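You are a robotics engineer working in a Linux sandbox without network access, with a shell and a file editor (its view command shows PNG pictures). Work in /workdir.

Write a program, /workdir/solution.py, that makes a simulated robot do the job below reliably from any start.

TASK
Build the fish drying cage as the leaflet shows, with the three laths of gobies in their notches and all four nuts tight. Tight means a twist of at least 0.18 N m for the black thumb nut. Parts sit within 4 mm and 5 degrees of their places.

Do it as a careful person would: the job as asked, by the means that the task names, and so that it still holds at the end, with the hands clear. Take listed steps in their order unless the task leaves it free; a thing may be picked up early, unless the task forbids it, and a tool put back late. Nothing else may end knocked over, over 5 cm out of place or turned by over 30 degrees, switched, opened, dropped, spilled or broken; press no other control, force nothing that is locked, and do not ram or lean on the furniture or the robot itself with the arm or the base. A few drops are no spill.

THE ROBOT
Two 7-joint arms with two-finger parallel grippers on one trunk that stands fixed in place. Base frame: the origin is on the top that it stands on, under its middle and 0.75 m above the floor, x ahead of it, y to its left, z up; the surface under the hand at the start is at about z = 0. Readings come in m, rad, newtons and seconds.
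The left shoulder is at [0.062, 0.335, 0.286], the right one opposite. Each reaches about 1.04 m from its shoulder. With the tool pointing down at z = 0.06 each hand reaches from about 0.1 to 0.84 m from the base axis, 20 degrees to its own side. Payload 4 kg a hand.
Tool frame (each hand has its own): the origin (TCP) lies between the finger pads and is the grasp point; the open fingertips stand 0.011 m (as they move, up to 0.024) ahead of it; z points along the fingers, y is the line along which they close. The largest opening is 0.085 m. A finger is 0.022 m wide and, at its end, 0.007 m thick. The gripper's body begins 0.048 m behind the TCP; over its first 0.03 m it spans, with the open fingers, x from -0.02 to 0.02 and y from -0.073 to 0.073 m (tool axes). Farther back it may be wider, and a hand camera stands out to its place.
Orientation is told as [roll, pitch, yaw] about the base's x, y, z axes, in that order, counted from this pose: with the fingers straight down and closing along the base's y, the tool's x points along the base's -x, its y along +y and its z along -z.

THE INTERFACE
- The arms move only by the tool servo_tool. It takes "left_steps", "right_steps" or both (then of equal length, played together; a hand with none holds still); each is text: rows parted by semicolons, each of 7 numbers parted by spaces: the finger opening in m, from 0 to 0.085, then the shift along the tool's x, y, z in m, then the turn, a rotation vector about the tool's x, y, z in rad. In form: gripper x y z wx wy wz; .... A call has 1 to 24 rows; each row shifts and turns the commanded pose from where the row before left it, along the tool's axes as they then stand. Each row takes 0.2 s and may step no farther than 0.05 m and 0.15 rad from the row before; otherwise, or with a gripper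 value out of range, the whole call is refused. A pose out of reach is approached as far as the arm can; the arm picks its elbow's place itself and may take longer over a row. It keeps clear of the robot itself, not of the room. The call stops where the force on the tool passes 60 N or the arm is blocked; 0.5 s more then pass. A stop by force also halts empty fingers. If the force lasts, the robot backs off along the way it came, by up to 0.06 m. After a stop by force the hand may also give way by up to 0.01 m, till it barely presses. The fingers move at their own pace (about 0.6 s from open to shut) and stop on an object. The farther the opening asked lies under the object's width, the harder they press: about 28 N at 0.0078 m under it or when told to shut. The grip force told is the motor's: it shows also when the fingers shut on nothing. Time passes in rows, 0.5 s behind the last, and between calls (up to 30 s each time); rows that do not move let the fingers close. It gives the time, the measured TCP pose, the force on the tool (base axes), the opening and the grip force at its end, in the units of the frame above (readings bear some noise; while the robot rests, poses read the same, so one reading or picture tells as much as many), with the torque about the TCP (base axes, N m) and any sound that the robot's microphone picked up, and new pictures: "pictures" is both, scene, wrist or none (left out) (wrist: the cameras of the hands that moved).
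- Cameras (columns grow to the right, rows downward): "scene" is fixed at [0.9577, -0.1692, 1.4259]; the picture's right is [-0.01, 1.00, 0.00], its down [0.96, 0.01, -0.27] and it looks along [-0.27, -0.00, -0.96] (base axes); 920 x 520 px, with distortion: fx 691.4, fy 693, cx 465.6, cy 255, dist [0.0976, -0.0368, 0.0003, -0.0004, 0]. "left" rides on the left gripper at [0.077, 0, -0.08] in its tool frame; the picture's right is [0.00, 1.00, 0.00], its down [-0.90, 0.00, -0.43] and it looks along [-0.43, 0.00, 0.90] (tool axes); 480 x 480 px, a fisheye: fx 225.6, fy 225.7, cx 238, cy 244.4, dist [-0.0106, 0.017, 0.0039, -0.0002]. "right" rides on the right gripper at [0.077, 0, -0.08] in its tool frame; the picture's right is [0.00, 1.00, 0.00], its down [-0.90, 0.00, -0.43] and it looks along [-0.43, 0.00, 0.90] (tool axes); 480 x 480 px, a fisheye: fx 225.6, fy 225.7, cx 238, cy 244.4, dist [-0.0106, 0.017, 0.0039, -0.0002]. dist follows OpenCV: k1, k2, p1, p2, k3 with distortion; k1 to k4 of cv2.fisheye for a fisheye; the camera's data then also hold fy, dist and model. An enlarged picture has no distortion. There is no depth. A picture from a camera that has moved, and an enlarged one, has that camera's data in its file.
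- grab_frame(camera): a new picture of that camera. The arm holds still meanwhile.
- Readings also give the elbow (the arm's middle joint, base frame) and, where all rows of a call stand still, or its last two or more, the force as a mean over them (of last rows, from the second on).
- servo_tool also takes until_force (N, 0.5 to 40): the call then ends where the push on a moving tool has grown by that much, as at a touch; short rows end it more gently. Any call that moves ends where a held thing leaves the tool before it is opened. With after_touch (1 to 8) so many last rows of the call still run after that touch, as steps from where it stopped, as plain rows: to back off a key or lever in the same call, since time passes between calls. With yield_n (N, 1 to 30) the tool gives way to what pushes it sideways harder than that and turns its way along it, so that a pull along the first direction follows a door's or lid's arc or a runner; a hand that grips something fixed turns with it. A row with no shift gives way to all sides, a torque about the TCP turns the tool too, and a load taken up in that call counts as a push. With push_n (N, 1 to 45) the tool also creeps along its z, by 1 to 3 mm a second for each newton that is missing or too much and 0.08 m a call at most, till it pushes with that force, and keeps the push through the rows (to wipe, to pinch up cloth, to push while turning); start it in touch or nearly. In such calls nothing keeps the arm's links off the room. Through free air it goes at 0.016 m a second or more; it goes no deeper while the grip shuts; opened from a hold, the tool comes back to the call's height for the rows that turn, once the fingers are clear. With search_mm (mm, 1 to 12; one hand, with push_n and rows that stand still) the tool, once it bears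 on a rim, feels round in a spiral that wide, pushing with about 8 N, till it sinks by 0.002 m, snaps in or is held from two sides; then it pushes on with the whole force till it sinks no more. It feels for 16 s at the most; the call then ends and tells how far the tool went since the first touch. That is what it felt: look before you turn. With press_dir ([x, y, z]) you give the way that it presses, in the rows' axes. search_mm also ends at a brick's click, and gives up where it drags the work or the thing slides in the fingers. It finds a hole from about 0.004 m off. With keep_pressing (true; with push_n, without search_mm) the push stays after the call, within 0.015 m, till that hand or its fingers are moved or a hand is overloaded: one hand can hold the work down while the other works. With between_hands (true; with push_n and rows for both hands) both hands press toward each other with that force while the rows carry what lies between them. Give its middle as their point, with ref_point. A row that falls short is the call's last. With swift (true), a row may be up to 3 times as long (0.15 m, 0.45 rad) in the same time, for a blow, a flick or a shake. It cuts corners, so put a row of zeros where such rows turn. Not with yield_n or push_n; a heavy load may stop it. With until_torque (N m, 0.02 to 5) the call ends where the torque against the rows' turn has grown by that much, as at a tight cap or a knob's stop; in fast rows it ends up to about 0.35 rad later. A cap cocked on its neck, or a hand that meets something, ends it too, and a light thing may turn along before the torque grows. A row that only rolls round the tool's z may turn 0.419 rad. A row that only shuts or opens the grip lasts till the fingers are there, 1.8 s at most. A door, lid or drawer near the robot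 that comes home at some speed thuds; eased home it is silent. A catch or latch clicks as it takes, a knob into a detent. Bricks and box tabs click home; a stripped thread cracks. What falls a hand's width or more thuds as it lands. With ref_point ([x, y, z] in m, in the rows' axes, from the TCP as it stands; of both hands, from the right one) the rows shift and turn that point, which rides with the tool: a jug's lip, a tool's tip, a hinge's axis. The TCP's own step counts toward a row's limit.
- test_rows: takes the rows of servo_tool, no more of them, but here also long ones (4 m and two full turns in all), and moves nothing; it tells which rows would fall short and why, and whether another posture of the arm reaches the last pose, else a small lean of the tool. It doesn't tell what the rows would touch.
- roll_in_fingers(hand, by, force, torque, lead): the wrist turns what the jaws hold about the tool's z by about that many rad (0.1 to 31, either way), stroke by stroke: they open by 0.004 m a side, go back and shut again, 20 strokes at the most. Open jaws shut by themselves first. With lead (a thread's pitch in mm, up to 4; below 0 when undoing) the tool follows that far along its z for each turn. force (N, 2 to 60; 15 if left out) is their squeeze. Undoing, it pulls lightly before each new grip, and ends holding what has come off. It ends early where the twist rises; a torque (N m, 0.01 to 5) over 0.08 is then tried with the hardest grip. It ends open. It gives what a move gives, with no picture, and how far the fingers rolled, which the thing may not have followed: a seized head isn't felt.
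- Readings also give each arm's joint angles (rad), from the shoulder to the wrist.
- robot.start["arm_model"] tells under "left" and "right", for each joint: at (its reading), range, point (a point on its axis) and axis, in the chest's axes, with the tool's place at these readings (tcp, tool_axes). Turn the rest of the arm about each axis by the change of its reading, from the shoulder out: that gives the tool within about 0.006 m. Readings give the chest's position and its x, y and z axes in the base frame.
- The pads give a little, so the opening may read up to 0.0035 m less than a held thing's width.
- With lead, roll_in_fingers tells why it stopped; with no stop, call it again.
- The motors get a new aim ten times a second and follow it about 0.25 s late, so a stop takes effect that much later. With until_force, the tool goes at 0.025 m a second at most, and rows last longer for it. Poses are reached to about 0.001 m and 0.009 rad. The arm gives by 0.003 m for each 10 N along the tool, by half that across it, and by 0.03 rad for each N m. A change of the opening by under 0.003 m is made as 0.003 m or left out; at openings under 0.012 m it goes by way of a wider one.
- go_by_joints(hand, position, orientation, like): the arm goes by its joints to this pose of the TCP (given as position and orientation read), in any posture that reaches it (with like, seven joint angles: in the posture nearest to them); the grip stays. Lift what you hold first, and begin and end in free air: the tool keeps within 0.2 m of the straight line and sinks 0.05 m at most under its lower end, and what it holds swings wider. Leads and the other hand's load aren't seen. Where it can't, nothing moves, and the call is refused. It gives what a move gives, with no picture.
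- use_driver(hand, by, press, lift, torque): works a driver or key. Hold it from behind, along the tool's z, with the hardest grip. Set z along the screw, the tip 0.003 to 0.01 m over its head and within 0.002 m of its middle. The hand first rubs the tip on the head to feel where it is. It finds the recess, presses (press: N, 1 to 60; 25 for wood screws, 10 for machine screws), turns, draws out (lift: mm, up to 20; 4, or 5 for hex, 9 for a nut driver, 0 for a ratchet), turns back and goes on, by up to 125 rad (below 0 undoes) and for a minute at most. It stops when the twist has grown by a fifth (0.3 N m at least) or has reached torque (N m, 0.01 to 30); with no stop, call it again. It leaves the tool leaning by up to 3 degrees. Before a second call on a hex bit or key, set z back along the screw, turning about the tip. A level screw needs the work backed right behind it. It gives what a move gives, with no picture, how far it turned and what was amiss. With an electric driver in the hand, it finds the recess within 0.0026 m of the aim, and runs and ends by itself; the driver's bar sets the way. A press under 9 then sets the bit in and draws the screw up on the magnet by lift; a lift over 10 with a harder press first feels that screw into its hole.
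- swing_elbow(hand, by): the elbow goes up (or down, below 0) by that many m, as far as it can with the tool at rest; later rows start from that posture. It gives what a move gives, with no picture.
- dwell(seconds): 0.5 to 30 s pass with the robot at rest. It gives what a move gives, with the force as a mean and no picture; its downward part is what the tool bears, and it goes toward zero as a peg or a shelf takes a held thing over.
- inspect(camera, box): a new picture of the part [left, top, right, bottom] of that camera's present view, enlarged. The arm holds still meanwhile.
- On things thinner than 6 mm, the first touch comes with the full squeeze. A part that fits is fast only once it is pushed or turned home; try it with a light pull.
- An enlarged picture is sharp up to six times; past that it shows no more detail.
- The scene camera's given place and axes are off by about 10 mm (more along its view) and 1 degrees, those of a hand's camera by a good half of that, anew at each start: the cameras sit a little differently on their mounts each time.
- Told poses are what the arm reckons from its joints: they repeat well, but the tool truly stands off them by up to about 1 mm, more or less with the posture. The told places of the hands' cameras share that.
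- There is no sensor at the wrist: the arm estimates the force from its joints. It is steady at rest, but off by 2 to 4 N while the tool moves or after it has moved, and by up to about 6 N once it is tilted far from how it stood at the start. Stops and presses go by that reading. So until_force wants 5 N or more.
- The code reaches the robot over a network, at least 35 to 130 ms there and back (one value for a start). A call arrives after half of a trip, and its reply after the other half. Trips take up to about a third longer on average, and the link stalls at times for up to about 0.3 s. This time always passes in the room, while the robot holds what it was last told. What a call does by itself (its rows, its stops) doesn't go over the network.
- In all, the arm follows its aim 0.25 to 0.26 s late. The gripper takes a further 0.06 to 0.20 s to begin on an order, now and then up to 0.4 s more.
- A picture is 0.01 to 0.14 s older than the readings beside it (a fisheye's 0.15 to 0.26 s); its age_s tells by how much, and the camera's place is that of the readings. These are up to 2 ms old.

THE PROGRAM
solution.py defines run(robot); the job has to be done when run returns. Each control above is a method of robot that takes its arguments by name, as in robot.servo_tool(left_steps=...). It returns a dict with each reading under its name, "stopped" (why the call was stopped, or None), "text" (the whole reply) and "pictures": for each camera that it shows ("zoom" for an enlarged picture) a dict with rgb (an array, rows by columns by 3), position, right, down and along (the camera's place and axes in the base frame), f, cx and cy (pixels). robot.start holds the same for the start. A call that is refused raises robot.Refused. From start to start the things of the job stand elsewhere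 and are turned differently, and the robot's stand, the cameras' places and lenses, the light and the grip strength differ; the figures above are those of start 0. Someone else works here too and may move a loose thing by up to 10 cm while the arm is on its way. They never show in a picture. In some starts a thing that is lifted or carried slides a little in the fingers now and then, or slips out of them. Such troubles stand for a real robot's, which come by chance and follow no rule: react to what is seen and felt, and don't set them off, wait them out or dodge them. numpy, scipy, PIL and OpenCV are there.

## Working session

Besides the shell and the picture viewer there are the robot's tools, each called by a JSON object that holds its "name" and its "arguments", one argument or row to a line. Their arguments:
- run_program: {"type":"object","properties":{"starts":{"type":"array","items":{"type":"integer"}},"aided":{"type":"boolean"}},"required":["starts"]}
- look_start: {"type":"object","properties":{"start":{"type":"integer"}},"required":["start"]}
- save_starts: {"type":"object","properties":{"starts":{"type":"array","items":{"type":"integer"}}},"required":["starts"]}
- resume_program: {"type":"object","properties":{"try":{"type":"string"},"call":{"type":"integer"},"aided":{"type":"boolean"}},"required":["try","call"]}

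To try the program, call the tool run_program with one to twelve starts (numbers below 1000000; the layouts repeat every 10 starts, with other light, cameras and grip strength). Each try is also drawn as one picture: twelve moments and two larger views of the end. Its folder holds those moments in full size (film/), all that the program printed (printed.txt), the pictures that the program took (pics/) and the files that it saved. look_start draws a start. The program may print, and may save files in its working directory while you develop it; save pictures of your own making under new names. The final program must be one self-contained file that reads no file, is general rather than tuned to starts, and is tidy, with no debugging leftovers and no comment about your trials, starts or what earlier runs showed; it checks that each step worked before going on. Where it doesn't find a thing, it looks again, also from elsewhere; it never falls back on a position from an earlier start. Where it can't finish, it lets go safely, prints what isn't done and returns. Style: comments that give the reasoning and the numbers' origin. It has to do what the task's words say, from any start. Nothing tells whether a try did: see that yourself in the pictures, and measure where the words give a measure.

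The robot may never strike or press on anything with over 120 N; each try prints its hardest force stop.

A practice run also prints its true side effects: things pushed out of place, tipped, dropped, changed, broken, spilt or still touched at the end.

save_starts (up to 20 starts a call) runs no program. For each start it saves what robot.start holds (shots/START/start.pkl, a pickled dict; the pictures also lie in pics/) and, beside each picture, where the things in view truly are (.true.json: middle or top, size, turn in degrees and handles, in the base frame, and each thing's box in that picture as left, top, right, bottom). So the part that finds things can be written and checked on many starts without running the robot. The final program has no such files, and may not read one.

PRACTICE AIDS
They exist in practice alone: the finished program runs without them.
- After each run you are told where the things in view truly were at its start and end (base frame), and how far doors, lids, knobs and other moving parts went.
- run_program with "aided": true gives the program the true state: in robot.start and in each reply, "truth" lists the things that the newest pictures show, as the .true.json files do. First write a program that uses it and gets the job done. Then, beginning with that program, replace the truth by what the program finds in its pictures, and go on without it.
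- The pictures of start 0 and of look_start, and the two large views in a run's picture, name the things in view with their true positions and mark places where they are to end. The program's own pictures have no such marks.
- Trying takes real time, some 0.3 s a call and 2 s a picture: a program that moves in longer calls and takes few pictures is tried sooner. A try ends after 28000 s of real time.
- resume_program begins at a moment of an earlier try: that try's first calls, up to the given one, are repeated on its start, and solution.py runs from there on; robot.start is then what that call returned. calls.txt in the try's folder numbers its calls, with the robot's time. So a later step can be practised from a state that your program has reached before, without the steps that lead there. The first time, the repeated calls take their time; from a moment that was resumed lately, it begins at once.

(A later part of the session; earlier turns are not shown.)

```bash
cd /workdir; cat src/50_arms.py src/60_bench.py
```

```text
# ---------------------------------------------------------------- arms

# Elbow up, forearm and upper arm in one upright plane, the wrist's roll in the middle of its range. With the
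# fingers down that is at a yaw of 180 degrees, with the camera on the far side.
POSTURE = np.array([0, 0.5, 0, 1.4, 0, 1.3, 0])
WIDE = 0.085
EMPTY_CLEARANCE = 0.25  # the TCP's height at which empty fingers pass over everything
LOOKOUT = 0.33  # the TCP's height for looking round, also with a part in the hand


class Trouble(Exception):
    """A step did not work out."""


class Hand(Body):
    """A gripper: its measured pose, the pose it was last sent to, its camera and its arm's kinematics."""

    def __init__(self, name, start):
        super().__init__("hand", np.eye(4), shape=gripper_shape(WIDE))
        self.name, self.side, self.grip = name, 1 if name == "left" else -1, WIDE
        self.camera = Body("camera", TOLD_MOUNT.copy(), self)
        self.load = None  # the Hold of what it carries
        model, chest = start["arm_model"][name], frame(start["chest position"], np.array(start["chest axes"]).T)
        self.zero, self.limits = np.array(model["at"]), np.array(model["range"])
        self.pivots, self.axes = apply(chest, model["point"]), unit(np.array(model["axis"]) @ chest[:3, :3].T)
        self.tool_at_zero = chest @ frame(model["tcp"], np.array(model["tool_axes"]).T)
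        self.shoulder = self.pivots[1]
        self.update(start)
        self.aim = self.pose

    def update(self, reply):
        def reading(key):
            return np.array(reply[f"{self.name}_{key}"], float)

        self.pose = frame(reading("position"), Rotation.from_euler("xyz", reading("orientation")).as_matrix()) @ DOWN
        self.force, self.moment, self.joints = reading("force"), reading("moment"), reading("joint angles")
        self.opening, self.squeeze = float(reading("opening")), float(reading("gripper_force"))
        self.shape = gripper_shape(self.opening)

    def bearing(self, pose):
        """The direction from the shoulder to a pose, seen from above."""
        return np.arctan2(*(pose[:2, 3] - self.shoulder[:2])[::-1])

    def posture_for(self, target):
        """Joint angles near POSTURE that put the tool at a pose, or None if it is out of reach."""
        q = POSTURE.copy()
        bearing = self.bearing(target)
        q[0], q[6] = -self.side * bearing, -self.side * wrap(heading(target) - bearing)
        # The elbow keeps 0.3 rad from straight, where the arm could no longer correct outward.
        low, high = self.limits[:, 0] + (0.1, 0.1, 0.1, 0.27, 0.1, 0.06, 0.35), self.limits[:, 1] - (0.1, 0.1, 0.1, 0.1, 0.1, 0.06, 0.35)
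        for _ in range(40):
            T, points, axes = np.eye(4), [], []
            for pivot, axis, angle in zip(self.pivots, self.axes, q - self.zero):
                points.append(apply(T, pivot))
                axes.append(T[:3, :3] @ axis)
                T = T @ shift(*pivot) @ turn(*(axis * angle)) @ shift(*-pivot)
            T = T @ self.tool_at_zero
            miss = np.r_[target[:3, 3] - T[:3, 3], 0.3 * Rotation.from_matrix(target[:3, :3] @ T[:3, :3].T).as_rotvec()]
            if np.linalg.norm(miss) < 0.5 * MM:
                return q
            J = np.c_[np.cross(axes, T[:3, 3] - np.array(points)), 0.3 * np.array(axes)].T
            step = J.T @ np.linalg.solve(J @ J.T + 2e-4 * np.eye(6), miss)
            q = np.clip(q + step * min(1, 0.4 / np.abs(step).max()), low, high)
        return None

    def within_reach(self, target):
        """The pose, with the fingers leaning outward as little as the arm needs to get there."""
        out = unit(target[:2, 3] - self.shoulder[:2])
        for lean in (0, 0.1, 0.2, 0.3, 0.45):
            pose = frame(target[:3, 3], turn(lean * out[1], -lean * out[0])[:3, :3] @ target[:3, :3])
            if self.posture_for(pose) is not None:
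                return pose
        return target

    def poses_along(self, targets, stride):
        """The pose after each row on straight lines through the targets, easing in and out of every leg."""
        poses, here = [], self.aim
        for target in targets:
            yaws = [0, 0]
            if np.linalg.norm(untwist(inverse(here) @ target)[3:]) > 0.6:
                # A large turn is counted so that the wrist never rolls through the end of its range.
                wound = -self.side * self.joints[6] / 2 if np.allclose(here[:3, :3], self.aim[:3, :3], atol=0.3) else 0
                yaws = [self.bearing(T) + near + wrap(heading(T) - self.bearing(T) - near) for T, near in ((here, wound), (target, 0))]
            leans = [turn(z=-yaw) @ frame(axes=T[:3, :3]) for yaw, T in zip(yaws, (here, target))]
            lean = untwist(inverse(leans[0]) @ leans[1])[3:]
            way = target[:3, 3] - here[:3, 3]
            rows = max(np.linalg.norm(way) / stride, (abs(yaws[1] - yaws[0]) + np.linalg.norm(lean)) / 0.145, 1e-3)
            speed = np.ones(int(np.ceil(rows))) if rows <= 2 else np.r_[0.5, np.ones(int(np.ceil(rows)) - 1), 0.5]
            for s in np.cumsum(speed) / speed.sum():
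                poses.append(shift(*(here[:3, 3] + s * way)) @ turn(z=yaws[0] + s * (yaws[1] - yaws[0])) @ leans[0] @ turn(*(s * lean)))
            here = target
        return poses

    def steps(self, poses):
        """servo_tool's text for these poses; the last of them becomes the aim."""
        rows = []
        for pose in poses:
            rows.append(" ".join(f"{v:.6f}" for v in (self.grip, *untwist(inverse(self.aim) @ pose))))
            self.aim = pose
        return "; ".join(rows)


class Rig:
    """The robot's calls, with the hands' state kept up to date."""

    def __init__(self, robot):
        self.robot = robot
        self.hands = [Hand(name, robot.start) for name in ("left", "right")]
        self.lenses = {hand: robot.start["pictures"][hand.name] for hand in self.hands}
        self.standing = {}

    def count(self):  # DEBUG
        return "#%d" % self.robot.__dict__.get("i", len(self.robot.log) - 1)  # DEBUG

    def other(self, hand):
        return self.hands[hand is self.hands[0]]

    def call(self, control, **arguments):
        try:
            reply = getattr(self.robot, control)(**arguments)
        except self.robot.Refused as refusal:
            raise Trouble(f"{control} was refused: {refusal}") from refusal
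        for hand in self.hands:
            if f"{hand.name}_position" in reply:
                hand.update(reply)
                self.standing.pop(hand, None)
        return reply

    def check(self, stopped):
        """Any stop but the touch that was asked for is trouble, and so is a hand that has lost its load."""
        for hand in self.hands:
            if hand.load and not hand.load.grasp.fits(hand.opening):
                part, hand.grip, hand.load = hand.load.part, hand.load.grasp.opening, None
                part.lose()
                raise Trouble(f"the {part.kind} slipped out of the {hand.name} hand")
        if stopped and "as much as was asked" not in stopped:
            raise Trouble(stopped)

    def play(self, paths, **options):
        """Runs the hands through their poses together. Returns whether they met the touch that was asked for."""
        count = max(map(len, paths.values()))
        for first in range(0, count, 24):
            steps = {f"{hand.name}_steps": hand.steps((poses + poses[-1:] * count)[first:min(first + 24, count)])
                     for hand, poses in paths.items()}
            stopped = self.call("servo_tool", **steps, **options)["stopped"]
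            for hand in paths if stopped else ():
                hand.aim = hand.pose
            self.check(stopped)
            if stopped:
                return True
        return False

    def move(self, hand, *targets, stride=0.045, rest=0, **options):
        """Straight lines through the targets; rest adds rows in which the arm comes to a standstill."""
        poses = hand.poses_along(targets, stride)
        return self.play({hand: poses + poses[-1:] * rest}, **options)

    def travel(self, hand, target, height=EMPTY_CLEARANCE, rest=2):
        """Up to a safe height, across, and down."""
        self.move(hand, *(hand.within_reach(raised(T, max(height - T[2, 3], 0))) for T in (hand.aim, target)), target, rest=rest)

    def park(self, hand):
        pose = looking_down(0.42, hand.side * 0.58, LOOKOUT + 0.07 * bool(hand.load), PI)
        if np.linalg.norm(hand.aim[:3, 3] - pose[:3, 3]) > 0.01:
            self.travel(hand, pose, pose[2, 3] if hand.load else EMPTY_CLEARANCE, rest=0)

    def take_posture(self, hand, pose):
        """Goes by the joints, for turns that the wrist cannot follow in a straight line. Only for high up."""
        orientation = Rotation.from_matrix((pose @ DOWN)[:3, :3]).as_euler("xyz")
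        like = hand.posture_for(pose)
        reply = self.call("go_by_joints", hand=hand.name, position=pose[:3, 3].tolist(), orientation=orientation.tolist(),
                          like=(POSTURE if like is None else like).tolist())
        hand.aim = hand.pose if reply["stopped"] else pose
        self.check(reply["stopped"])

    def set_grip(self, hand, opening):
        hand.grip = opening
        self.play({hand: [hand.aim]})
        self.play({hand: [hand.aim]})

    def view(self, hand, picture):
        # Joint readings come in steps of 0.1 degree; the camera's told place gives the tool's pose more finely.
        if hand not in self.standing:
            hand.pose = camera_frame(picture) @ inverse(TOLD_MOUNT)
        for each in self.hands:
            self.standing.setdefault(each, Body("hand", each.pose, shape=each.shape))
        return View(picture, hand.camera, dict(self.standing))

    def look(self, hand):
        return self.view(hand, self.call("grab_frame", camera=hand.name)["pictures"][hand.name])

    def zoom(self, hand, points, margin=6 * MM):
        """An enlarged picture of these points with a margin round them; None if they are out of sight."""
        whole = View(self.lenses[hand], hand.camera, {})
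        points = np.atleast_2d(points)
        pixels = whole.project(points)
        pixels = pixels[whole.inside(pixels, 0)]
        if not len(pixels):
            return None
        low, high = pixels.min(0), pixels.max(0)
        distance = np.linalg.norm(points - whole.eye()[:3, 3], axis=1).min()
        half = np.clip((high - low).max() / 2 + whole.focal[0] * margin / distance, 35, 100)
        size = whole.rgb.shape[0]
        middle = np.clip((low + high) / 2, half, size - half)
        box = [int(v) for v in np.r_[middle - half, middle + half]]
        return self.view(hand, self.call("inspect", camera=hand.name, box=box)["pictures"]["zoom"])


# ---------------------------------------------------------------- what stands where

KIT = {"base": 1, "roof": 1, "long panel": 2, "lath": 3, "short panel": 2, "post": 4, "nut": 4}  # largest first
WORK_AREA = ((0.25, -0.72), (0.82, 0.72))  # all that the two hands can reach with the fingers down
MAT = 8 * MM  # the kit's mat above the table; the base's measured height corrects it
# Where a hand looks from (x, y to its own side, quarter turns). Turning the camera between pictures lets
# its tilt on the mount be told from the parts' places. The second round is for what the first one misses.
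ROUNDS = (((0.56, 0.46, 0), (0.44, 0.40, 1), (0.47, 0.22, -1), (0.56, 0.13, 0)),
          ((0.62, 0.52, 1), (0.38, 0.55, 0), (0.60, 0.30, -1), (0.42, 0.13, 0)))


class Bench:
    """The kit's parts as they were last seen."""

    def __init__(self, rig):
        self.rig, self.kit, self.holders, self.base, self.mat = rig, [], [], None, MAT

    @property
    def parts(self):
        return [part for part in self.kit if not part.lost]

    def bodies(self):
        return self.rig.hands + self.parts

    def of_kind(self, kind):
        return [part for part in self.parts if part.kind == kind]

    def resting(self, kind):
        return shift(z=self.mat + {"base": BOARD, "lath": RACK_HEIGHT}.get(kind, 0) * MM)

    def clearance(self, part):
        """The height for an upright part's origin at which it passes over everything, the roof's handle included."""
        return self.base.pose[2, 3] + (ROD_TIP + 25) * MM - part.shape.corners[:, 2].min()

    def obstacles(self, part):
        """What a hand has to keep clear of when it takes a part: the other parts, their holders and the ground."""
        room = Shape()
        lowest = apply(part.place(), part.shape.boxes.reshape(-1, 3))[:, 2].min()
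        room.box((-500, -1500, -100), (1500, 1500, np.clip(lowest, self.mat - MAT, self.mat) / MM))
        # The leaflet leans on its easel between the robot and the mat, 260 mm high at the back.
        room.box((-500, -1500, 0), (220, 1500, 280))
        room.box((-500, -1500, 0), (320, 1500, 140))
        return [Body("room", np.eye(4), shape=room.finish())] + [other for other in self.parts + self.holders if other is not part]

    def free_spot(self, hand, part):
        """The tool's pose that stands the part in its hand on the emptiest spot nearby."""
        spots = np.array(list(itertools.product(np.arange(0.42, 0.63, 0.05), hand.side * np.arange(0, 0.51, 0.05))))
        others = [other for other in self.parts + self.holders if other is not part]
        room = np.min([np.linalg.norm(spots - other.place()[:2, 3], axis=1) - other.shape.reach for other in others], axis=0)
        here = apply(part.place(), part.shape.corners)
        return shift(*spots[room.argmax()] - here[:, :2].mean(0), -here[:, 2].min()) @ hand.pose

    def survey(self):
        """Calibrates the hand cameras and finds the whole kit."""
        rig, views = self.rig, []
        rig.play({hand: hand.poses_along([raised(hand.aim, 0.36 - hand.aim[2, 3])], 0.045) for hand in rig.hands})
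        for hand in rig.hands:
            rig.take_posture(hand, looking_down(0.52, hand.side * 0.33, 0.36, PI))
        for stations in ROUNDS:
            for pair in zip(stations, stations[::-1]):  # the hands go the same way, so they stay far apart
                poses = [looking_down(x, hand.side * y, LOOKOUT, PI + hand.side * k * PI / 2) for hand, (x, y, k) in zip(rig.hands, pair)]
                rig.play({hand: hand.poses_along([pose], 0.045) + [pose] * 2 for hand, pose in zip(rig.hands, poses)})
                views += [rig.look(hand) for hand in rig.hands]
            if stations is ROUNDS[0]:
                views += [view for hand in rig.hands for view in self.see_fingers(hand, views)]
            whole = [view for view in views if view.fisheye is not None]
            for kind, count in KIT.items():
                missing = count - len(self.of_kind(kind))
                if missing:
                    self.kit += find(whole, kind, self.resting(kind), WORK_AREA, missing, self.bodies())
                if kind in ("roof", "nut"):  # after the two boards, and after all parts
                    self.calibrate(views)
            if len(self.kit) == sum(KIT.values()):
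                break
        if not self.base:
            raise Trouble("the base is not to be seen")
        self.add_holders()
        for kind, count in KIT.items():
            for _ in range(count - len(self.of_kind(kind))):
                self.kit.append(Part(kind, self.base.pose))
                self.kit[-1].lose()

    def add_holders(self):
        """The pegs, stands and rack are where the parts first stood; the rack is under the middle lath."""
        laths = self.of_kind("lath")
        laths = sorted(laths, key=lambda lath: sum(np.linalg.norm(lath.pose[:3, 3] - other.pose[:3, 3]) for other in laths))
        for part in laths[:1] + self.of_kind("post") + self.of_kind("short panel") + self.of_kind("long panel"):
            self.holders.append(Body("holder", shift(*part.pose[:3, 3]) @ turn(z=heading(part.pose)), shape=holder_shape(part.kind)))

    def see_fingers(self, hand, views):
        """Finds a camera's place on its hand from the open fingers; the task sheet gives it to about 6 mm."""
        own = [view for view in views if view.camera is hand.camera]
        sweep(own, [hand], hand.camera, (18, 18, 22, 0, 0, 0), [], step=1.3)
        fit(own, [hand], {hand.camera: (6, 6, 6, 12, 12, 12)}, [], (1.5, 1, 0.7, 0.5))
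        pads = [[(x, way * (WIDE / 2 + 3 * MM), z) for x in (-0.011, 0.011) for z in (-0.026, 0.011)] for way in (1, -1)]
        close = [self.rig.zoom(hand, apply(hand.pose, pad)) for pad in pads]
        fit(own + close, [hand], {hand.camera: (6, 6, 6, 12, 12, 12)}, [], (0.7, 0.5, 0.3))
        return close

    def calibrate(self, views):
        """Fits the cameras' mounts and all parts together; the arms' own reckoning may be off a little, too."""
        freedom = {part: play_of(part, 3, 30, 3 if part.kind in ("base", "lath") else 1, 2) for part in self.parts}
        freedom.update({hand.camera: (1, 1, 1, 10, 10, 10) for hand in self.rig.hands})
        freedom.update({view.hands[view.camera.parent]: (0.3, 0.3, 0.3, 1, 1, 1) for view in views})
        fit(views, self.bodies(), freedom, self.bodies(), (1.5, 1, 0.7, 0.5, 0.3))
        for self.base in self.of_kind("base"):
            self.mat = self.base.pose[2, 3] - BOARD * MM

    def look_round(self, centre, radius, height, margin):
        """Enlarged pictures of a spot from five places round it, taken by the nearer hand."""
        rig, views = self.rig, []
        hand = min(rig.hands, key=lambda hand: np.linalg.norm(centre[:2] - hand.shoulder[:2]))
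        rig.park(rig.other(hand))
        if hand.load:
            height = max(height, LOOKOUT + 0.07)
        else:
            hand.grip = WIDE
        # No two sides of a pentagon are parallel, so every line is seen with parallax by some pair.
        yaw = hand.bearing(shift(*centre)) + PI
        for angle in yaw + 2 * PI * np.arange(5) / 5:
            eye = centre[:2] + radius * np.array([np.cos(angle), np.sin(angle)])
            pose = looking_down(*eye, height, yaw) @ shift(-TOLD_MOUNT[0, 3])
            rig.travel(hand, hand.within_reach(pose), height)
            views += [rig.look(hand), rig.zoom(hand, centre, margin)]
        return [view for view in views if view]

    def locate_cage(self, views, cage, slide, lift=0.0):
        """Fits the base with all that stands on it, known to within slide (mm); returns how well it then agrees."""
        sweep(views, cage, self.base, (slide, slide, 0, 0, 0, 5 * slide), self.bodies(), step=max(0.7, slide / 6))
        fit(views, cage, {self.base: (1, 1, lift, 0, 0, 3)}, self.bodies(), (0.7, 0.5, 0.3))
        shares, counts = np.array([agreement(views, body, self.bodies()) for body in cage]).T
        note("   base %.2f" % (shares @ counts / max(counts.sum(), 1)), self.base.pose[:3, 3] * 1e3, round(heading(self.base.pose) * 1e3))  # DEBUG
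        return shares @ counts / max(counts.sum(), 1)

    def find_cage(self, cage):
        """Looks round the cage, which may have been bumped or moved, and returns the pictures."""
        before = self.base.pose
        views = self.look_round(before[:3, 3], 0.14, 0.3, 0.16)
        if self.locate_cage(views, cage, 8) > 0.55:
            return views
        whole, area = [view for view in views if view.fisheye is not None], (before[:2, 3] - 0.15, before[:2, 3] + 0.15)
        for kind, height in (("base", 0), ("roof", POST_HEIGHT * MM)):
            for pose in proposals(whole, kind, shift(z=before[2, 3] + height), area, 3, self.rig.hands):
                # The board looks the same after half a turn; it will have been turned by less.
                spin = wrap(2 * (heading(pose) - heading(before))) / 2
                self.base.pose = shift(*pose[:2, 3], before[2, 3]) @ turn(z=heading(before) + spin)
                if self.locate_cage(views, cage, 8) > 0.55:
                    return views
        self.base.pose = before
        raise Trouble("the base is not to be seen")

    def search(self, part):
        return False
```

```bash
cd /workdir; cat src/70_plan.py src/75_hands.py
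```

```text
# ---------------------------------------------------------------- where parts go, and how they are held

class Seat:
    """A part's place in the cage, in the base's frame. entry is how far above it the fit begins (m)."""

    def __init__(self, kind, x, y, z, yaw, entry):
        self.kind, self.entry = kind, entry * MM
        self.nominal = shift(x * MM, y * MM, z * MM) @ turn(z=yaw)
        self.plan = None  # how it was filled

    def variants(self):
        """The turns that look the same once the part is in."""
        count = {"post": 1, "nut": 8}.get(self.kind, 2)
        return [turn(z=2 * PI * k / count) for k in range(count)]


def leaflet():
    """The leaflet's steps 2 to 7 (step 1 is the base itself), each with its seats."""
    (a, b), top = CORNERS[0], POST_HEIGHT + ROOF_THICKNESS
    # A post's grooves face its two neighbours; a lath's lower bar meets the panels first.
    return [[Seat("post", x, y, 0, PI + k * PI / 2, ROD_TIP) for k, (x, y) in enumerate(CORNERS)],
            [Seat("short panel", x, 0, 0, PI / 2, POST_HEIGHT) for x in (a, -a)],
            [Seat("long panel", 0, y, 0, 0, POST_HEIGHT) for y in (b, -b)],
            [Seat("lath", x, 0, PANEL_HEIGHT - NOTCH_DEPTH, PI / 2, NOTCH_DEPTH + 7) for x in NOTCHES],
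            [Seat("roof", 0, 0, POST_HEIGHT, 0, ROD_TIP - POST_HEIGHT)],
            [Seat("nut", x, y, top, 0, ROD_TIP - top) for x, y in CORNERS]]


class Grasp:
    """A tool pose in a part's frame, from the fingertips' pose and the width between them (mm)."""

    def __init__(self, tips, width, cost=0.0, slack=18):
        self.pose, self.cost = tips @ shift(z=-fingertip(width * MM)), cost
        self.width, self.opening = width * MM, (width + slack) * MM

    def fits(self, opening):
        """The pads give by up to 3.5 mm (task sheet)."""
        return self.width - 4 * MM < opening < self.width + 1.5 * MM


# How wide each part is in the fingers and at what height of it the fingertips end (mm): over the whole top
# bar of a panel, short of a lath's fish, clear of the roof's board, over the whole head of a nut.
TOP_HOLDS = {"post": (24, POST_HEIGHT - 32), "short panel": (6, PANEL_HEIGHT - 21), "long panel": (6, PANEL_HEIGHT - 27),
             "lath": (8, -5), "roof": (15.6, ROOF_THICKNESS + 3), "nut": (28, 3.5)}


@functools.cache
def top_grasps(kind):
    """The grasps from above with which a part can be put in. Leaning about the closing axis adds reach."""
    width, height = TOP_HOLDS[kind]
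    count = {"post": 4, "nut": 8}.get(kind, 2)
    # A leaning pad's lower corner dips by about 7 mm times the lean.
    return [Grasp(shift(z=(height + 7 * abs(lean)) * MM) @ turn(z=2 * PI * k / count) @ DOWN @ turn(y=lean), width, 10 * abs(lean))
            for lean in ((0,) if kind in ("nut", "post") else (0, 0.2, -0.2, 0.35, -0.35)) for k in range(count)]


def pinches(kind):
    """Where else a part can be held: a spot, the way the fingers close, its width, and how far the tips pass it (mm)."""
    x, y, z = np.eye(3)
    if kind == "post":
        return [((0, 0, h), axis, 24, past) for h in (20, 45, 67, 90, 115) for axis in (x, y) for past in (9, 3)]
    if kind == "nut":
        return [((0, 0, 10), (np.cos(a), np.sin(a), 0), 28, past) for a in PI * np.arange(4) / 4 for past in (5, 2)] + [((0, 0, 8), z, 16, 7)]
    if kind == "roof":
        return [((0, 0, 21), y, 15.6, 9)] + [((a, b, 4), z, 8, 14) for a, b in ((108, 0), (-108, 0), (0, 73), (0, -73))]
    if kind == "lath":
        return [((a, 0, 1), y, 8, 6) for a in (-55, -28, 0, 28, 55)] + [((a, 0, 0.5), z, 15, 3) for a in (-61, 61)]
    a, top = SHAPES[kind].corners[:, 0].max() / MM - 8, PANEL_HEIGHT - 8 - NOTCH_DEPTH * (kind == "long panel")
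    bars = [((way * a, 0, h), x) for way in (1, -1) for h in (40, 66, 93)] + [((b, 0, 8), z) for b in (-28, 0, 28)]
    bars += [((b, 0, top), z) for b in (-28, 0, 28) if kind == "short panel"]
    # A panel that lies flat can only be taken across a bar, with one fingertip just over the gauze.
    return [(spot, y, 6, 11) for spot, _ in bars] + [(spot, across, 16, -0.7) for spot, across in bars]


@functools.cache
def all_grasps(kind):
    """The grasps from above, and those from all sides in which the gripper's body stays clear of the part."""
    part, grasps = Body(kind, np.eye(4)), list(top_grasps(kind))
    for spot, closing, width, past in pinches(kind):
        hand = gripper_shape((width + 1) * MM, with_camera=True)
        lever = np.linalg.norm(np.array(spot) * MM - part.shape.middle)
        for y in (np.array(closing, float), -np.array(closing, float)):
            first = np.array([0, 0, 1.0]) if abs(y[2]) < 0.5 else np.array([1.0, 0, 0])
            for angle in PI * np.arange(16) / 8:
                z = turn(*(angle * y))[:3, :3] @ first
                # A long lever, a shallow bite and a pad that stands on its corner all make for a weaker hold.
                cost = 0.3 + 8 * lever + 0.5 * (past < 5) + 0.3 * abs(np.sin(2 * angle))
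                grasp = Grasp(frame((spot + past * z) * MM, np.c_[np.cross(y, z), y, z]), width, cost)
                if not overlap(Body("hand", grasp.pose, shape=hand), part, -0.4 * MM):
                    grasps.append(grasp)
    return grasps


class Plan:
    """Which hand puts which part into which seat, and how."""

    def __init__(self, hand, part, grasp, seat, variant):
        self.hand, self.part, self.grasp, self.seat, self.variant = hand, part, grasp, seat, variant
        # Once it is in: whether it was seen to sit, is tight (a nut), and has passed its last check, after how many tries.
        self.seen, self.tight, self.final, self.tries = False, False, False, 0


class Hold(Body):
    """A part in a hand. Its own pose is how far the part lies off the grasp that was meant."""

    def __init__(self, hand, part, grasp):
        # The pads centre and square the part; along them it stays as it stood.
        x, _, z, _, pivot, _ = untwist(inverse(hand.pose) @ part.place() @ grasp.pose)
        super().__init__("hold", shift(x, 0, z) @ turn(y=pivot), hand)
        self.part, self.grasp, self.home = part, grasp, None  # home: the tool's pose when it was picked up
        part.parent, part.pose = self, inverse(grasp.pose)

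    def tool_for(self, pose):
        """The tool's pose that puts the part at a pose."""
        return pose @ inverse(self.pose @ self.part.pose)


def strain(hand, tool):
    """A cost for long reach, for a wound-up wrist and for leaning far."""
    reach = np.linalg.norm(tool[:2, 3] - hand.shoulder[:2])
    return 20 * max(reach - 0.55, 0) + 0.2 * wrap(heading(tool) - hand.bearing(tool)) ** 2 + 4 * max(0.9 + tool[2, 2], 0)


def clear(grasp, tools, obstacles):
    """Whether the open gripper keeps 1 mm from the obstacles in all of these poses."""
    bulk = gripper_shape(grasp.opening, with_camera=True)
    return not any(overlap(Body("hand", tool, shape=bulk), other, 1 * MM) for tool in tools for other in obstacles)


MEETING = np.array([0.5, 0, 0.45])  # where the hands pass a part on: midway between them, over all else
APART = 0.14  # how far to its own side each hand waits before and after
HAND_OVER = 3  # its cost: it is a risk of its own, as large as that of a very long reach


def meeting(giver, held, taker, wanted):
    """A pose of the part in mid-air at which two hands can hold it with these grasps, or None."""
    left, right = (held.pose, wanted.pose)[::giver.side]
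    if left[:3, 2] @ right[:3, 2] > 0.4:  # the forearms have to lie well apart
        return None
    for first, second in ((held, wanted), (wanted, held)):
        closed = Body("hand", second.pose, shape=gripper_shape(second.width, with_camera=True))
        if not clear(first, [first.pose, first.pose @ shift(z=-0.03)], [closed]):
            return None
    # The hands mirror each other, pointing as far down as their grasps allow, or else more forward.
    across, together = unit(right[:3, 2] - left[:3, 2]), left[:3, 2] + right[:3, 2]
    opposed = np.linalg.norm(together) < 0.1
    up = -unit(np.cross(across, np.cross(left[:3, 0] if opposed else together, across)))
    for pitch in PI * np.arange(8) / 4 if opposed else (0, 0.5, 1.0):
        axes = turn(y=-pitch)[:3, :3] @ np.array([np.cross(across, up), across, up])
        pose = frame(MEETING - axes @ (left[:3, 3] + right[:3, 3]) / 2, axes)
        if all(hand.posture_for(shift(y=hand.side * aside) @ pose @ grasp.pose) is not None
               for aside in (0, APART) for hand, grasp in ((giver, held), (taker, wanted))):
            return pose
    return None


class Planner:
    """Chooses hands and grasps. A leg is a hand with its grasp; a part may need several legs to its seat."""

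    def __init__(self, bench):
        self.bench, self.hands = bench, bench.rig.hands
        self.failed = []  # tool poses at which taking a part went wrong

    def pick_cost(self, hand, part, grasp):
        tool = part.place() @ grasp.pose
        again = sum(np.abs(tool - other).max() < 0.1 and np.linalg.norm((tool - other)[:3, 3]) < 0.01 for other in self.failed)
        return grasp.cost + strain(hand, tool) + 0.2 * np.linalg.norm(hand.aim[:2, 3] - tool[:2, 3]) + 2 * again

    def can_pick(self, hand, part, grasp):
        tool = part.place() @ grasp.pose
        over = tool @ shift(z=-0.05)
        way = [tool, tool @ shift(z=-0.025), over] + [raised(over, h) for h in (0.04, 0.08, 0.12)]
        return (tool[2, 2] < -0.45 and clear(grasp, way, self.bench.obstacles(part))
                and all(hand.posture_for(T) is not None for T in (tool, raised(tool, 0.04))))

    def seated(self, plan):
        return self.bench.base.pose @ plan.seat.nominal @ plan.variant

    def put_cost(self, plan):
        return strain(plan.hand, self.seated(plan) @ plan.grasp.pose)

    def can_put(self, plan):
        tool = self.seated(plan) @ plan.grasp.pose
        high = raised(tool, self.bench.clearance(plan.part) - self.seated(plan)[2, 3])
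        others = [other for other in self.bench.parts if other is not plan.part]
        return clear(plan.grasp, [tool], others) and all(plan.hand.posture_for(T) is not None for T in (high, tool))

    def endings(self, part, seats):
        return [Plan(hand, part, grasp, seat, variant) for hand in self.hands for grasp in top_grasps(part.kind)
                for seat in seats for variant in seat.variants()]

    def direct(self, parts, seats):
        """The most comfortable way to bring one of the parts straight to one of the seats, or None."""
        options, least = [], np.full((len(parts), len(seats)), np.inf)
        for i, part in enumerate(parts):
            for plan in self.endings(part, seats):
                pair, cost = (i, seats.index(plan.seat)), self.pick_cost(plan.hand, part, plan.grasp) + self.put_cost(plan)
                options.append((pair, cost, plan))
                least[pair] = min(least[pair], cost)
        # Parts and seats are paired as a whole, lest the last part be left with a seat that no hand can bring it to.
        pairs = set(zip(*linear_sum_assignment(least)))
        can_pick = functools.cache(self.can_pick)
        for _, _, plan in sorted(options, key=lambda option: (option[0] not in pairs, option[1])):
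            if can_pick(plan.hand, plan.part, plan.grasp) and self.can_put(plan):
                return plan
        return None

    def route(self, part, seats, first_legs):
        """The cheapest chain of hand-overs from one of the first legs (cost, hand, grasp): its cost, legs and plan."""
        tops, endings, queue, done, order = top_grasps(part.kind), {}, [], set(), itertools.count()
        for plan in sorted(self.endings(part, seats), key=self.put_cost):
            endings.setdefault((plan.hand, plan.grasp), []).append(plan)

        def offer(cost, legs, plan=None):
            """A leg without a grasp from above needs at least one more hand-over."""
            heapq.heappush(queue, (cost + HAND_OVER * (legs[-1][1] not in tops), next(order), cost, legs, plan))

        for cost, hand, grasp in first_legs:
            offer(cost, [(hand, grasp)])
        # A best-first search; reach and clearance take time, so they are tested only when a leg's turn comes.
        while queue:
            _, _, cost, legs, plan = heapq.heappop(queue)
            if plan:
                return cost, legs, plan
            leg = hand, grasp = legs[-1]
            if leg in done or not (meeting(*legs[-2], *leg) is not None if legs[1:] else hand.load or self.can_pick(hand, part, grasp)):
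                continue
            done.add(leg)
            for plan in itertools.islice(filter(self.can_put, endings.get(leg, [])[:8]), 1):
                offer(cost + self.put_cost(plan), legs, plan)
            if len(legs) < 4:
                for wanted in all_grasps(part.kind) if len(done) < 100 else tops:
                    offer(cost + HAND_OVER + wanted.cost, legs + [(self.bench.rig.other(hand), wanted)])
        return np.inf, [], None

    def route_from_rest(self, part, seats):
        """The best legs and plan for a part that lies anyhow. One whose two ends are alike may go in either way up."""
        routes = []
        for pose in [part.pose] + ([part.pose @ FLIPS[part.kind]] if part.kind in FLIPS and not standing(part) else []):
            part.pose = pose
            first_legs = [(self.pick_cost(hand, part, grasp), hand, grasp) for hand in self.hands for grasp in all_grasps(part.kind)]
            routes.append((*self.route(part, seats, first_legs), pose))
        _, legs, plan, part.pose = min(routes, key=lambda route: route[0])
        return legs, plan

    def choose(self, parts, seats):
        """The legs and the plan for the next part: one in a hand first, then a stray one, which may lie in the way."""
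        for hand in self.hands:
            if hand.load:
                return self.route(hand.load.part, seats, [(0, hand, hand.load.grasp)])[1:]
        for part in sorted(parts, key=lambda part: not part.strayed):
            plan = None if part.strayed else self.direct(parts, seats)
            legs, plan = ([(plan.hand, plan.grasp)], plan) if plan else self.route_from_rest(part, seats)
            if plan:
                return legs, plan
        return [], None


# ---------------------------------------------------------------- taking parts, passing them on, letting go

# The spots of a part that are worth an enlarged picture (mm, in its own frame).
MARKS = {"post": [(0, 0, 0), (0, 0, POST_HEIGHT)], "nut": [(0, 0, NUT_HEIGHT)], "lath": [(64, 0, 8), (-64, 0, 8)],
         "short panel": [(x, 0, z) for x in (50, -50) for z in (0, PANEL_HEIGHT)],
         "long panel": [(x, 0, PANEL_HEIGHT) for x in (80, -80)], "roof": [(x, y, ROOF_THICKNESS) for x, y in CORNERS]}
TURN_STEP = np.radians(0.5)


class Handling:
    def __init__(self, robot):
        self.rig = Rig(robot)
        self.bench = Bench(self.rig)
        self.planner = Planner(self.bench)

    def observe(self, hand, part):
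        """The hand camera's picture, and enlargements of the part's marks on the camera's side."""
        views = [self.rig.look(hand)]
        for mark in apply(part.place(), np.array(MARKS[part.kind]) * MM):
            if apply(inverse(hand.pose), mark)[0] > -0.03:
                views.append(self.rig.zoom(hand, mark, 24 * MM))
        return [view for view in views if view]

    def measure_hold(self, hand, views):
        """A part can slide along the pads and pivot between them."""
        hold = hand.load
        return refit(views, hold.part, hold, (3, 0, 10, 0, 80, 0), (0.3, 0.2, 0.2, 3, 2, 2), self.bench.bodies(), 0.05)

    def align(self, hand, body, goal, within=0.58):
        """Nudges the hand till a body that rides on it is at the goal, to within so many of the arm's steps."""
        for nudge in range(4):
            view = self.rig.look(hand)
            T = body.place()
            # The arm takes up poses in steps of 1 mm and half a degree, so only whole steps are asked for.
            spin = untwist(goal @ inverse(T))[3:] / TURN_STEP
            spin = TURN_STEP * np.round(spin) * (np.abs(spin) > within)
            way = (goal[:3, 3] - T[:3, 3] - np.cross(spin, T[:3, 3] - hand.pose[:3, 3])) / MM
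            way = MM * np.round(way) * (np.abs(way) > (within, within, 1.2))
            note("   miss", untwist(inverse(goal) @ T) * 1e3)  # DEBUG
            if np.linalg.norm(way) > 0.02:
                raise Trouble(f"the {hand.name} hand does not get where it is sent")
            if nudge == 3 or not (spin.any() or way.any()):
                return view
            self.rig.move(hand, frame(hand.aim[:3, 3] + way, turn(*spin)[:3, :3] @ hand.aim[:3, :3]), rest=2)

    def close_on(self, hand, part, grasp, goal):
        """Brings the open fingers round a part, along their own length, and shuts them. Returns what went wrong."""
        rig, opening, before = self.rig, hand.grip, goal @ shift(z=-0.035)
        rig.move(hand, before)
        if rig.move(hand, goal, stride=0.006, rest=2, until_force=10):
            problem = f"the fingers met something on the way to the {part.kind}"
        elif not still_there([self.align(hand, hand, goal, within=1.3)], part, self.bench.bodies()):
            problem = f"the {part.kind} has been moved"
        else:
            rig.set_grip(hand, 0)
            note("   opening", round(hand.opening * 1e3, 1), hand.squeeze, hand.force)  # DEBUG
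            if grasp.fits(hand.opening):
                return None
            problem = f"the fingers did not close on the {part.kind}"
            rig.set_grip(hand, opening)
        rig.move(hand, before, stride=0.02)
        return problem

    def take(self, hand, part, grasp):
        """Books a part to the hand that has closed on it, and measures how it lies there."""
        hand.load = Hold(hand, part, grasp)
        views = self.observe(hand, part)
        before = hand.load.pose  # DEBUG
        fit(views, [part], {hand.load: (1, 0.4, 0.1, 3, 1, 4)}, self.bench.bodies(), (0.7, 0.5, 0.3))
        note(self.rig.count(), "   held share %.2f" % agreement(views, part, self.bench.bodies())[0], untwist(before) * 1e3, "->", untwist(hand.load.pose) * 1e3)  # DEBUG
        SHOW(self, views, [part], "held")  # DEBUG

    def pick(self, hand, part, grasp):
        rig, bench = self.rig, self.bench
        rig.park(rig.other(hand))
        hand.grip = grasp.opening
        # With the fingers leaning far, the camera hangs lower than they do.
        goal = part.pose @ grasp.pose
        rig.travel(hand, goal @ shift(z=-0.05), EMPTY_CLEARANCE + 0.1 * (1 + goal[2, 2]))
        views = self.observe(hand, part)
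        before = part.pose  # DEBUG
        seen = any(lay_on(views, part, bench.bodies(), slide) > SURE - 0.1 * part.strayed for slide in (2.5, 5))
        note(rig.count(), "pick", part.kind, hand.name, "share %.2f" % agreement(views, part, bench.bodies())[0], "moved", untwist(inverse(before) @ part.pose) * 1e3, part.pose[:3, 3] * 1e3)  # DEBUG
        SHOW(self, views, [part], "pick")  # DEBUG
        # A leaning panel is taken half upright, which leaves it free on both sides in its stand.
        tilt = untwist(turn(z=-heading(part.pose)) @ part.pose)[3] if "panel" in part.kind and standing(part) else 0
        goal = part.pose @ turn(x=-tilt / 2) @ grasp.pose
        hand.grip = min(WIDE, hand.grip + 2 * abs(apply(inverse(goal), (part.pose @ grasp.pose)[:3, 3])[1]))
        problem = self.close_on(hand, part, grasp, goal) if seen else f"the {part.kind} is not where it was"
        if problem:
            self.planner.failed.append(goal)
            part.lose()
            raise Trouble(problem)
        self.take(hand, part, grasp)
        hand.load.home = hand.aim
        # No part weighs over 4 N; a harder pull means that it is caught on something.
        up = part.place()[:3, 2] if standing(part) else np.array([0, 0, 1])
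        if rig.move(hand, shift(*0.035 * up) @ hand.aim, stride=0.005, until_force=15):
            self.planner.failed.append(goal)
            self.set_down(hand)
            raise Trouble(f"the {part.kind} is caught on something")

    def let_go(self, hand):
        hold, hand.load = hand.load, None
        hold.part.attach(None)
        self.rig.set_grip(hand, hold.grasp.opening)

    def set_down(self, hand):
        """Puts a part back where the hand took it, or else on the nearest free spot."""
        rig, hold, part = self.rig, hand.load, hand.load.part
        target = self.bench.free_spot(hand, part) if hold.home is None else hold.home
        if np.linalg.norm(hand.aim[:2, 3] - target[:2, 3]) > 0.02 or hand.aim[2, 3] > target[2, 3] + 0.05:
            rig.travel(hand, raised(target, 0.05), LOOKOUT + 0.05)
        rig.move(hand, raised(target, -3 * MM), stride=0.005, until_force=8)
        self.let_go(hand)
        part.lose()
        rig.move(hand, hand.aim @ shift(z=-0.04), stride=0.02)

    def hand_over(self, giver, taker, grasp):
        """Passes a part to the other hand in mid-air, which is how a fallen part is turned upright."""
        rig, hold, part = self.rig, giver.load, giver.load.part
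        pose = meeting(giver, hold.grasp, taker, grasp)
        goal, taker.grip = pose @ grasp.pose, grasp.opening
        rig.park(taker)
        rig.travel(giver, self.waiting(giver, giver.aim), MEETING[2] - 0.05, rest=0)
        try:
            rig.take_posture(taker, shift(y=taker.side * APART) @ goal)
            rig.take_posture(giver, shift(y=giver.side * APART) @ pose @ hold.grasp.pose)
            rig.move(taker, goal @ shift(z=-0.1), rest=2)
            rig.move(giver, pose @ hold.grasp.pose, stride=0.03, rest=2)
            views = self.observe(taker, part)
            share = refit(views + self.observe(giver, part), part, hold, (6, 0, 10, 0, 200, 0), (1, 0.5, 1, 10, 20, 10), self.bench.bodies(), 0.03)
            note(rig.count(), "meeting share %.2f" % share, untwist(hold.pose) * 1e3)  # DEBUG
            SHOW(self, views, [part], "meet")  # DEBUG
            # The two arms reckon a little differently, so the last word is the taker's.
            rig.move(taker, part.place() @ grasp.pose @ shift(z=-0.045), rest=2)
            views += self.observe(taker, part)
            share = refit(views, part, hold, (3, 3, 3, 0, 0, 0), (2, 2, 2, 15, 15, 15), self.bench.bodies(), 0.03)
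            note(rig.count(), "   taker share %.2f" % share, untwist(hold.pose) * 1e3)  # DEBUG
            SHOW(self, views[::-1], [part], "take")  # DEBUG
            problem = self.close_on(taker, part, grasp, part.place() @ grasp.pose) if share > 0.45 else f"the {part.kind} has turned in the fingers"
            if problem:
                raise Trouble(problem)
            giver.load = None
            self.take(taker, part, grasp)
            rig.set_grip(giver, hold.grasp.opening)
        finally:
            self.separate()

    def waiting(self, hand, tool):
        """A pose high up on the hand's own side, with the tool turned as given."""
        return hand.within_reach(frame(MEETING + (0, hand.side * 0.28, 0), tool[:3, :3]))

    def separate(self):
        """The empty hand draws back first; then both go to their own sides and turn their fingers down."""
        hands = sorted(self.rig.hands, key=lambda hand: bool(hand.load))
        for hand in hands:
            back = hand.aim @ shift(z=0 if hand.load else -0.06)
            self.rig.move(hand, back, frame((back[0, 3], hand.side * max(hand.side * back[1, 3], APART), back[2, 3]), back[:3, :3]), stride=0.03)
        for hand in hands:
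            self.rig.take_posture(hand, self.waiting(hand, looking_down(0, 0, 0, PI)))
```

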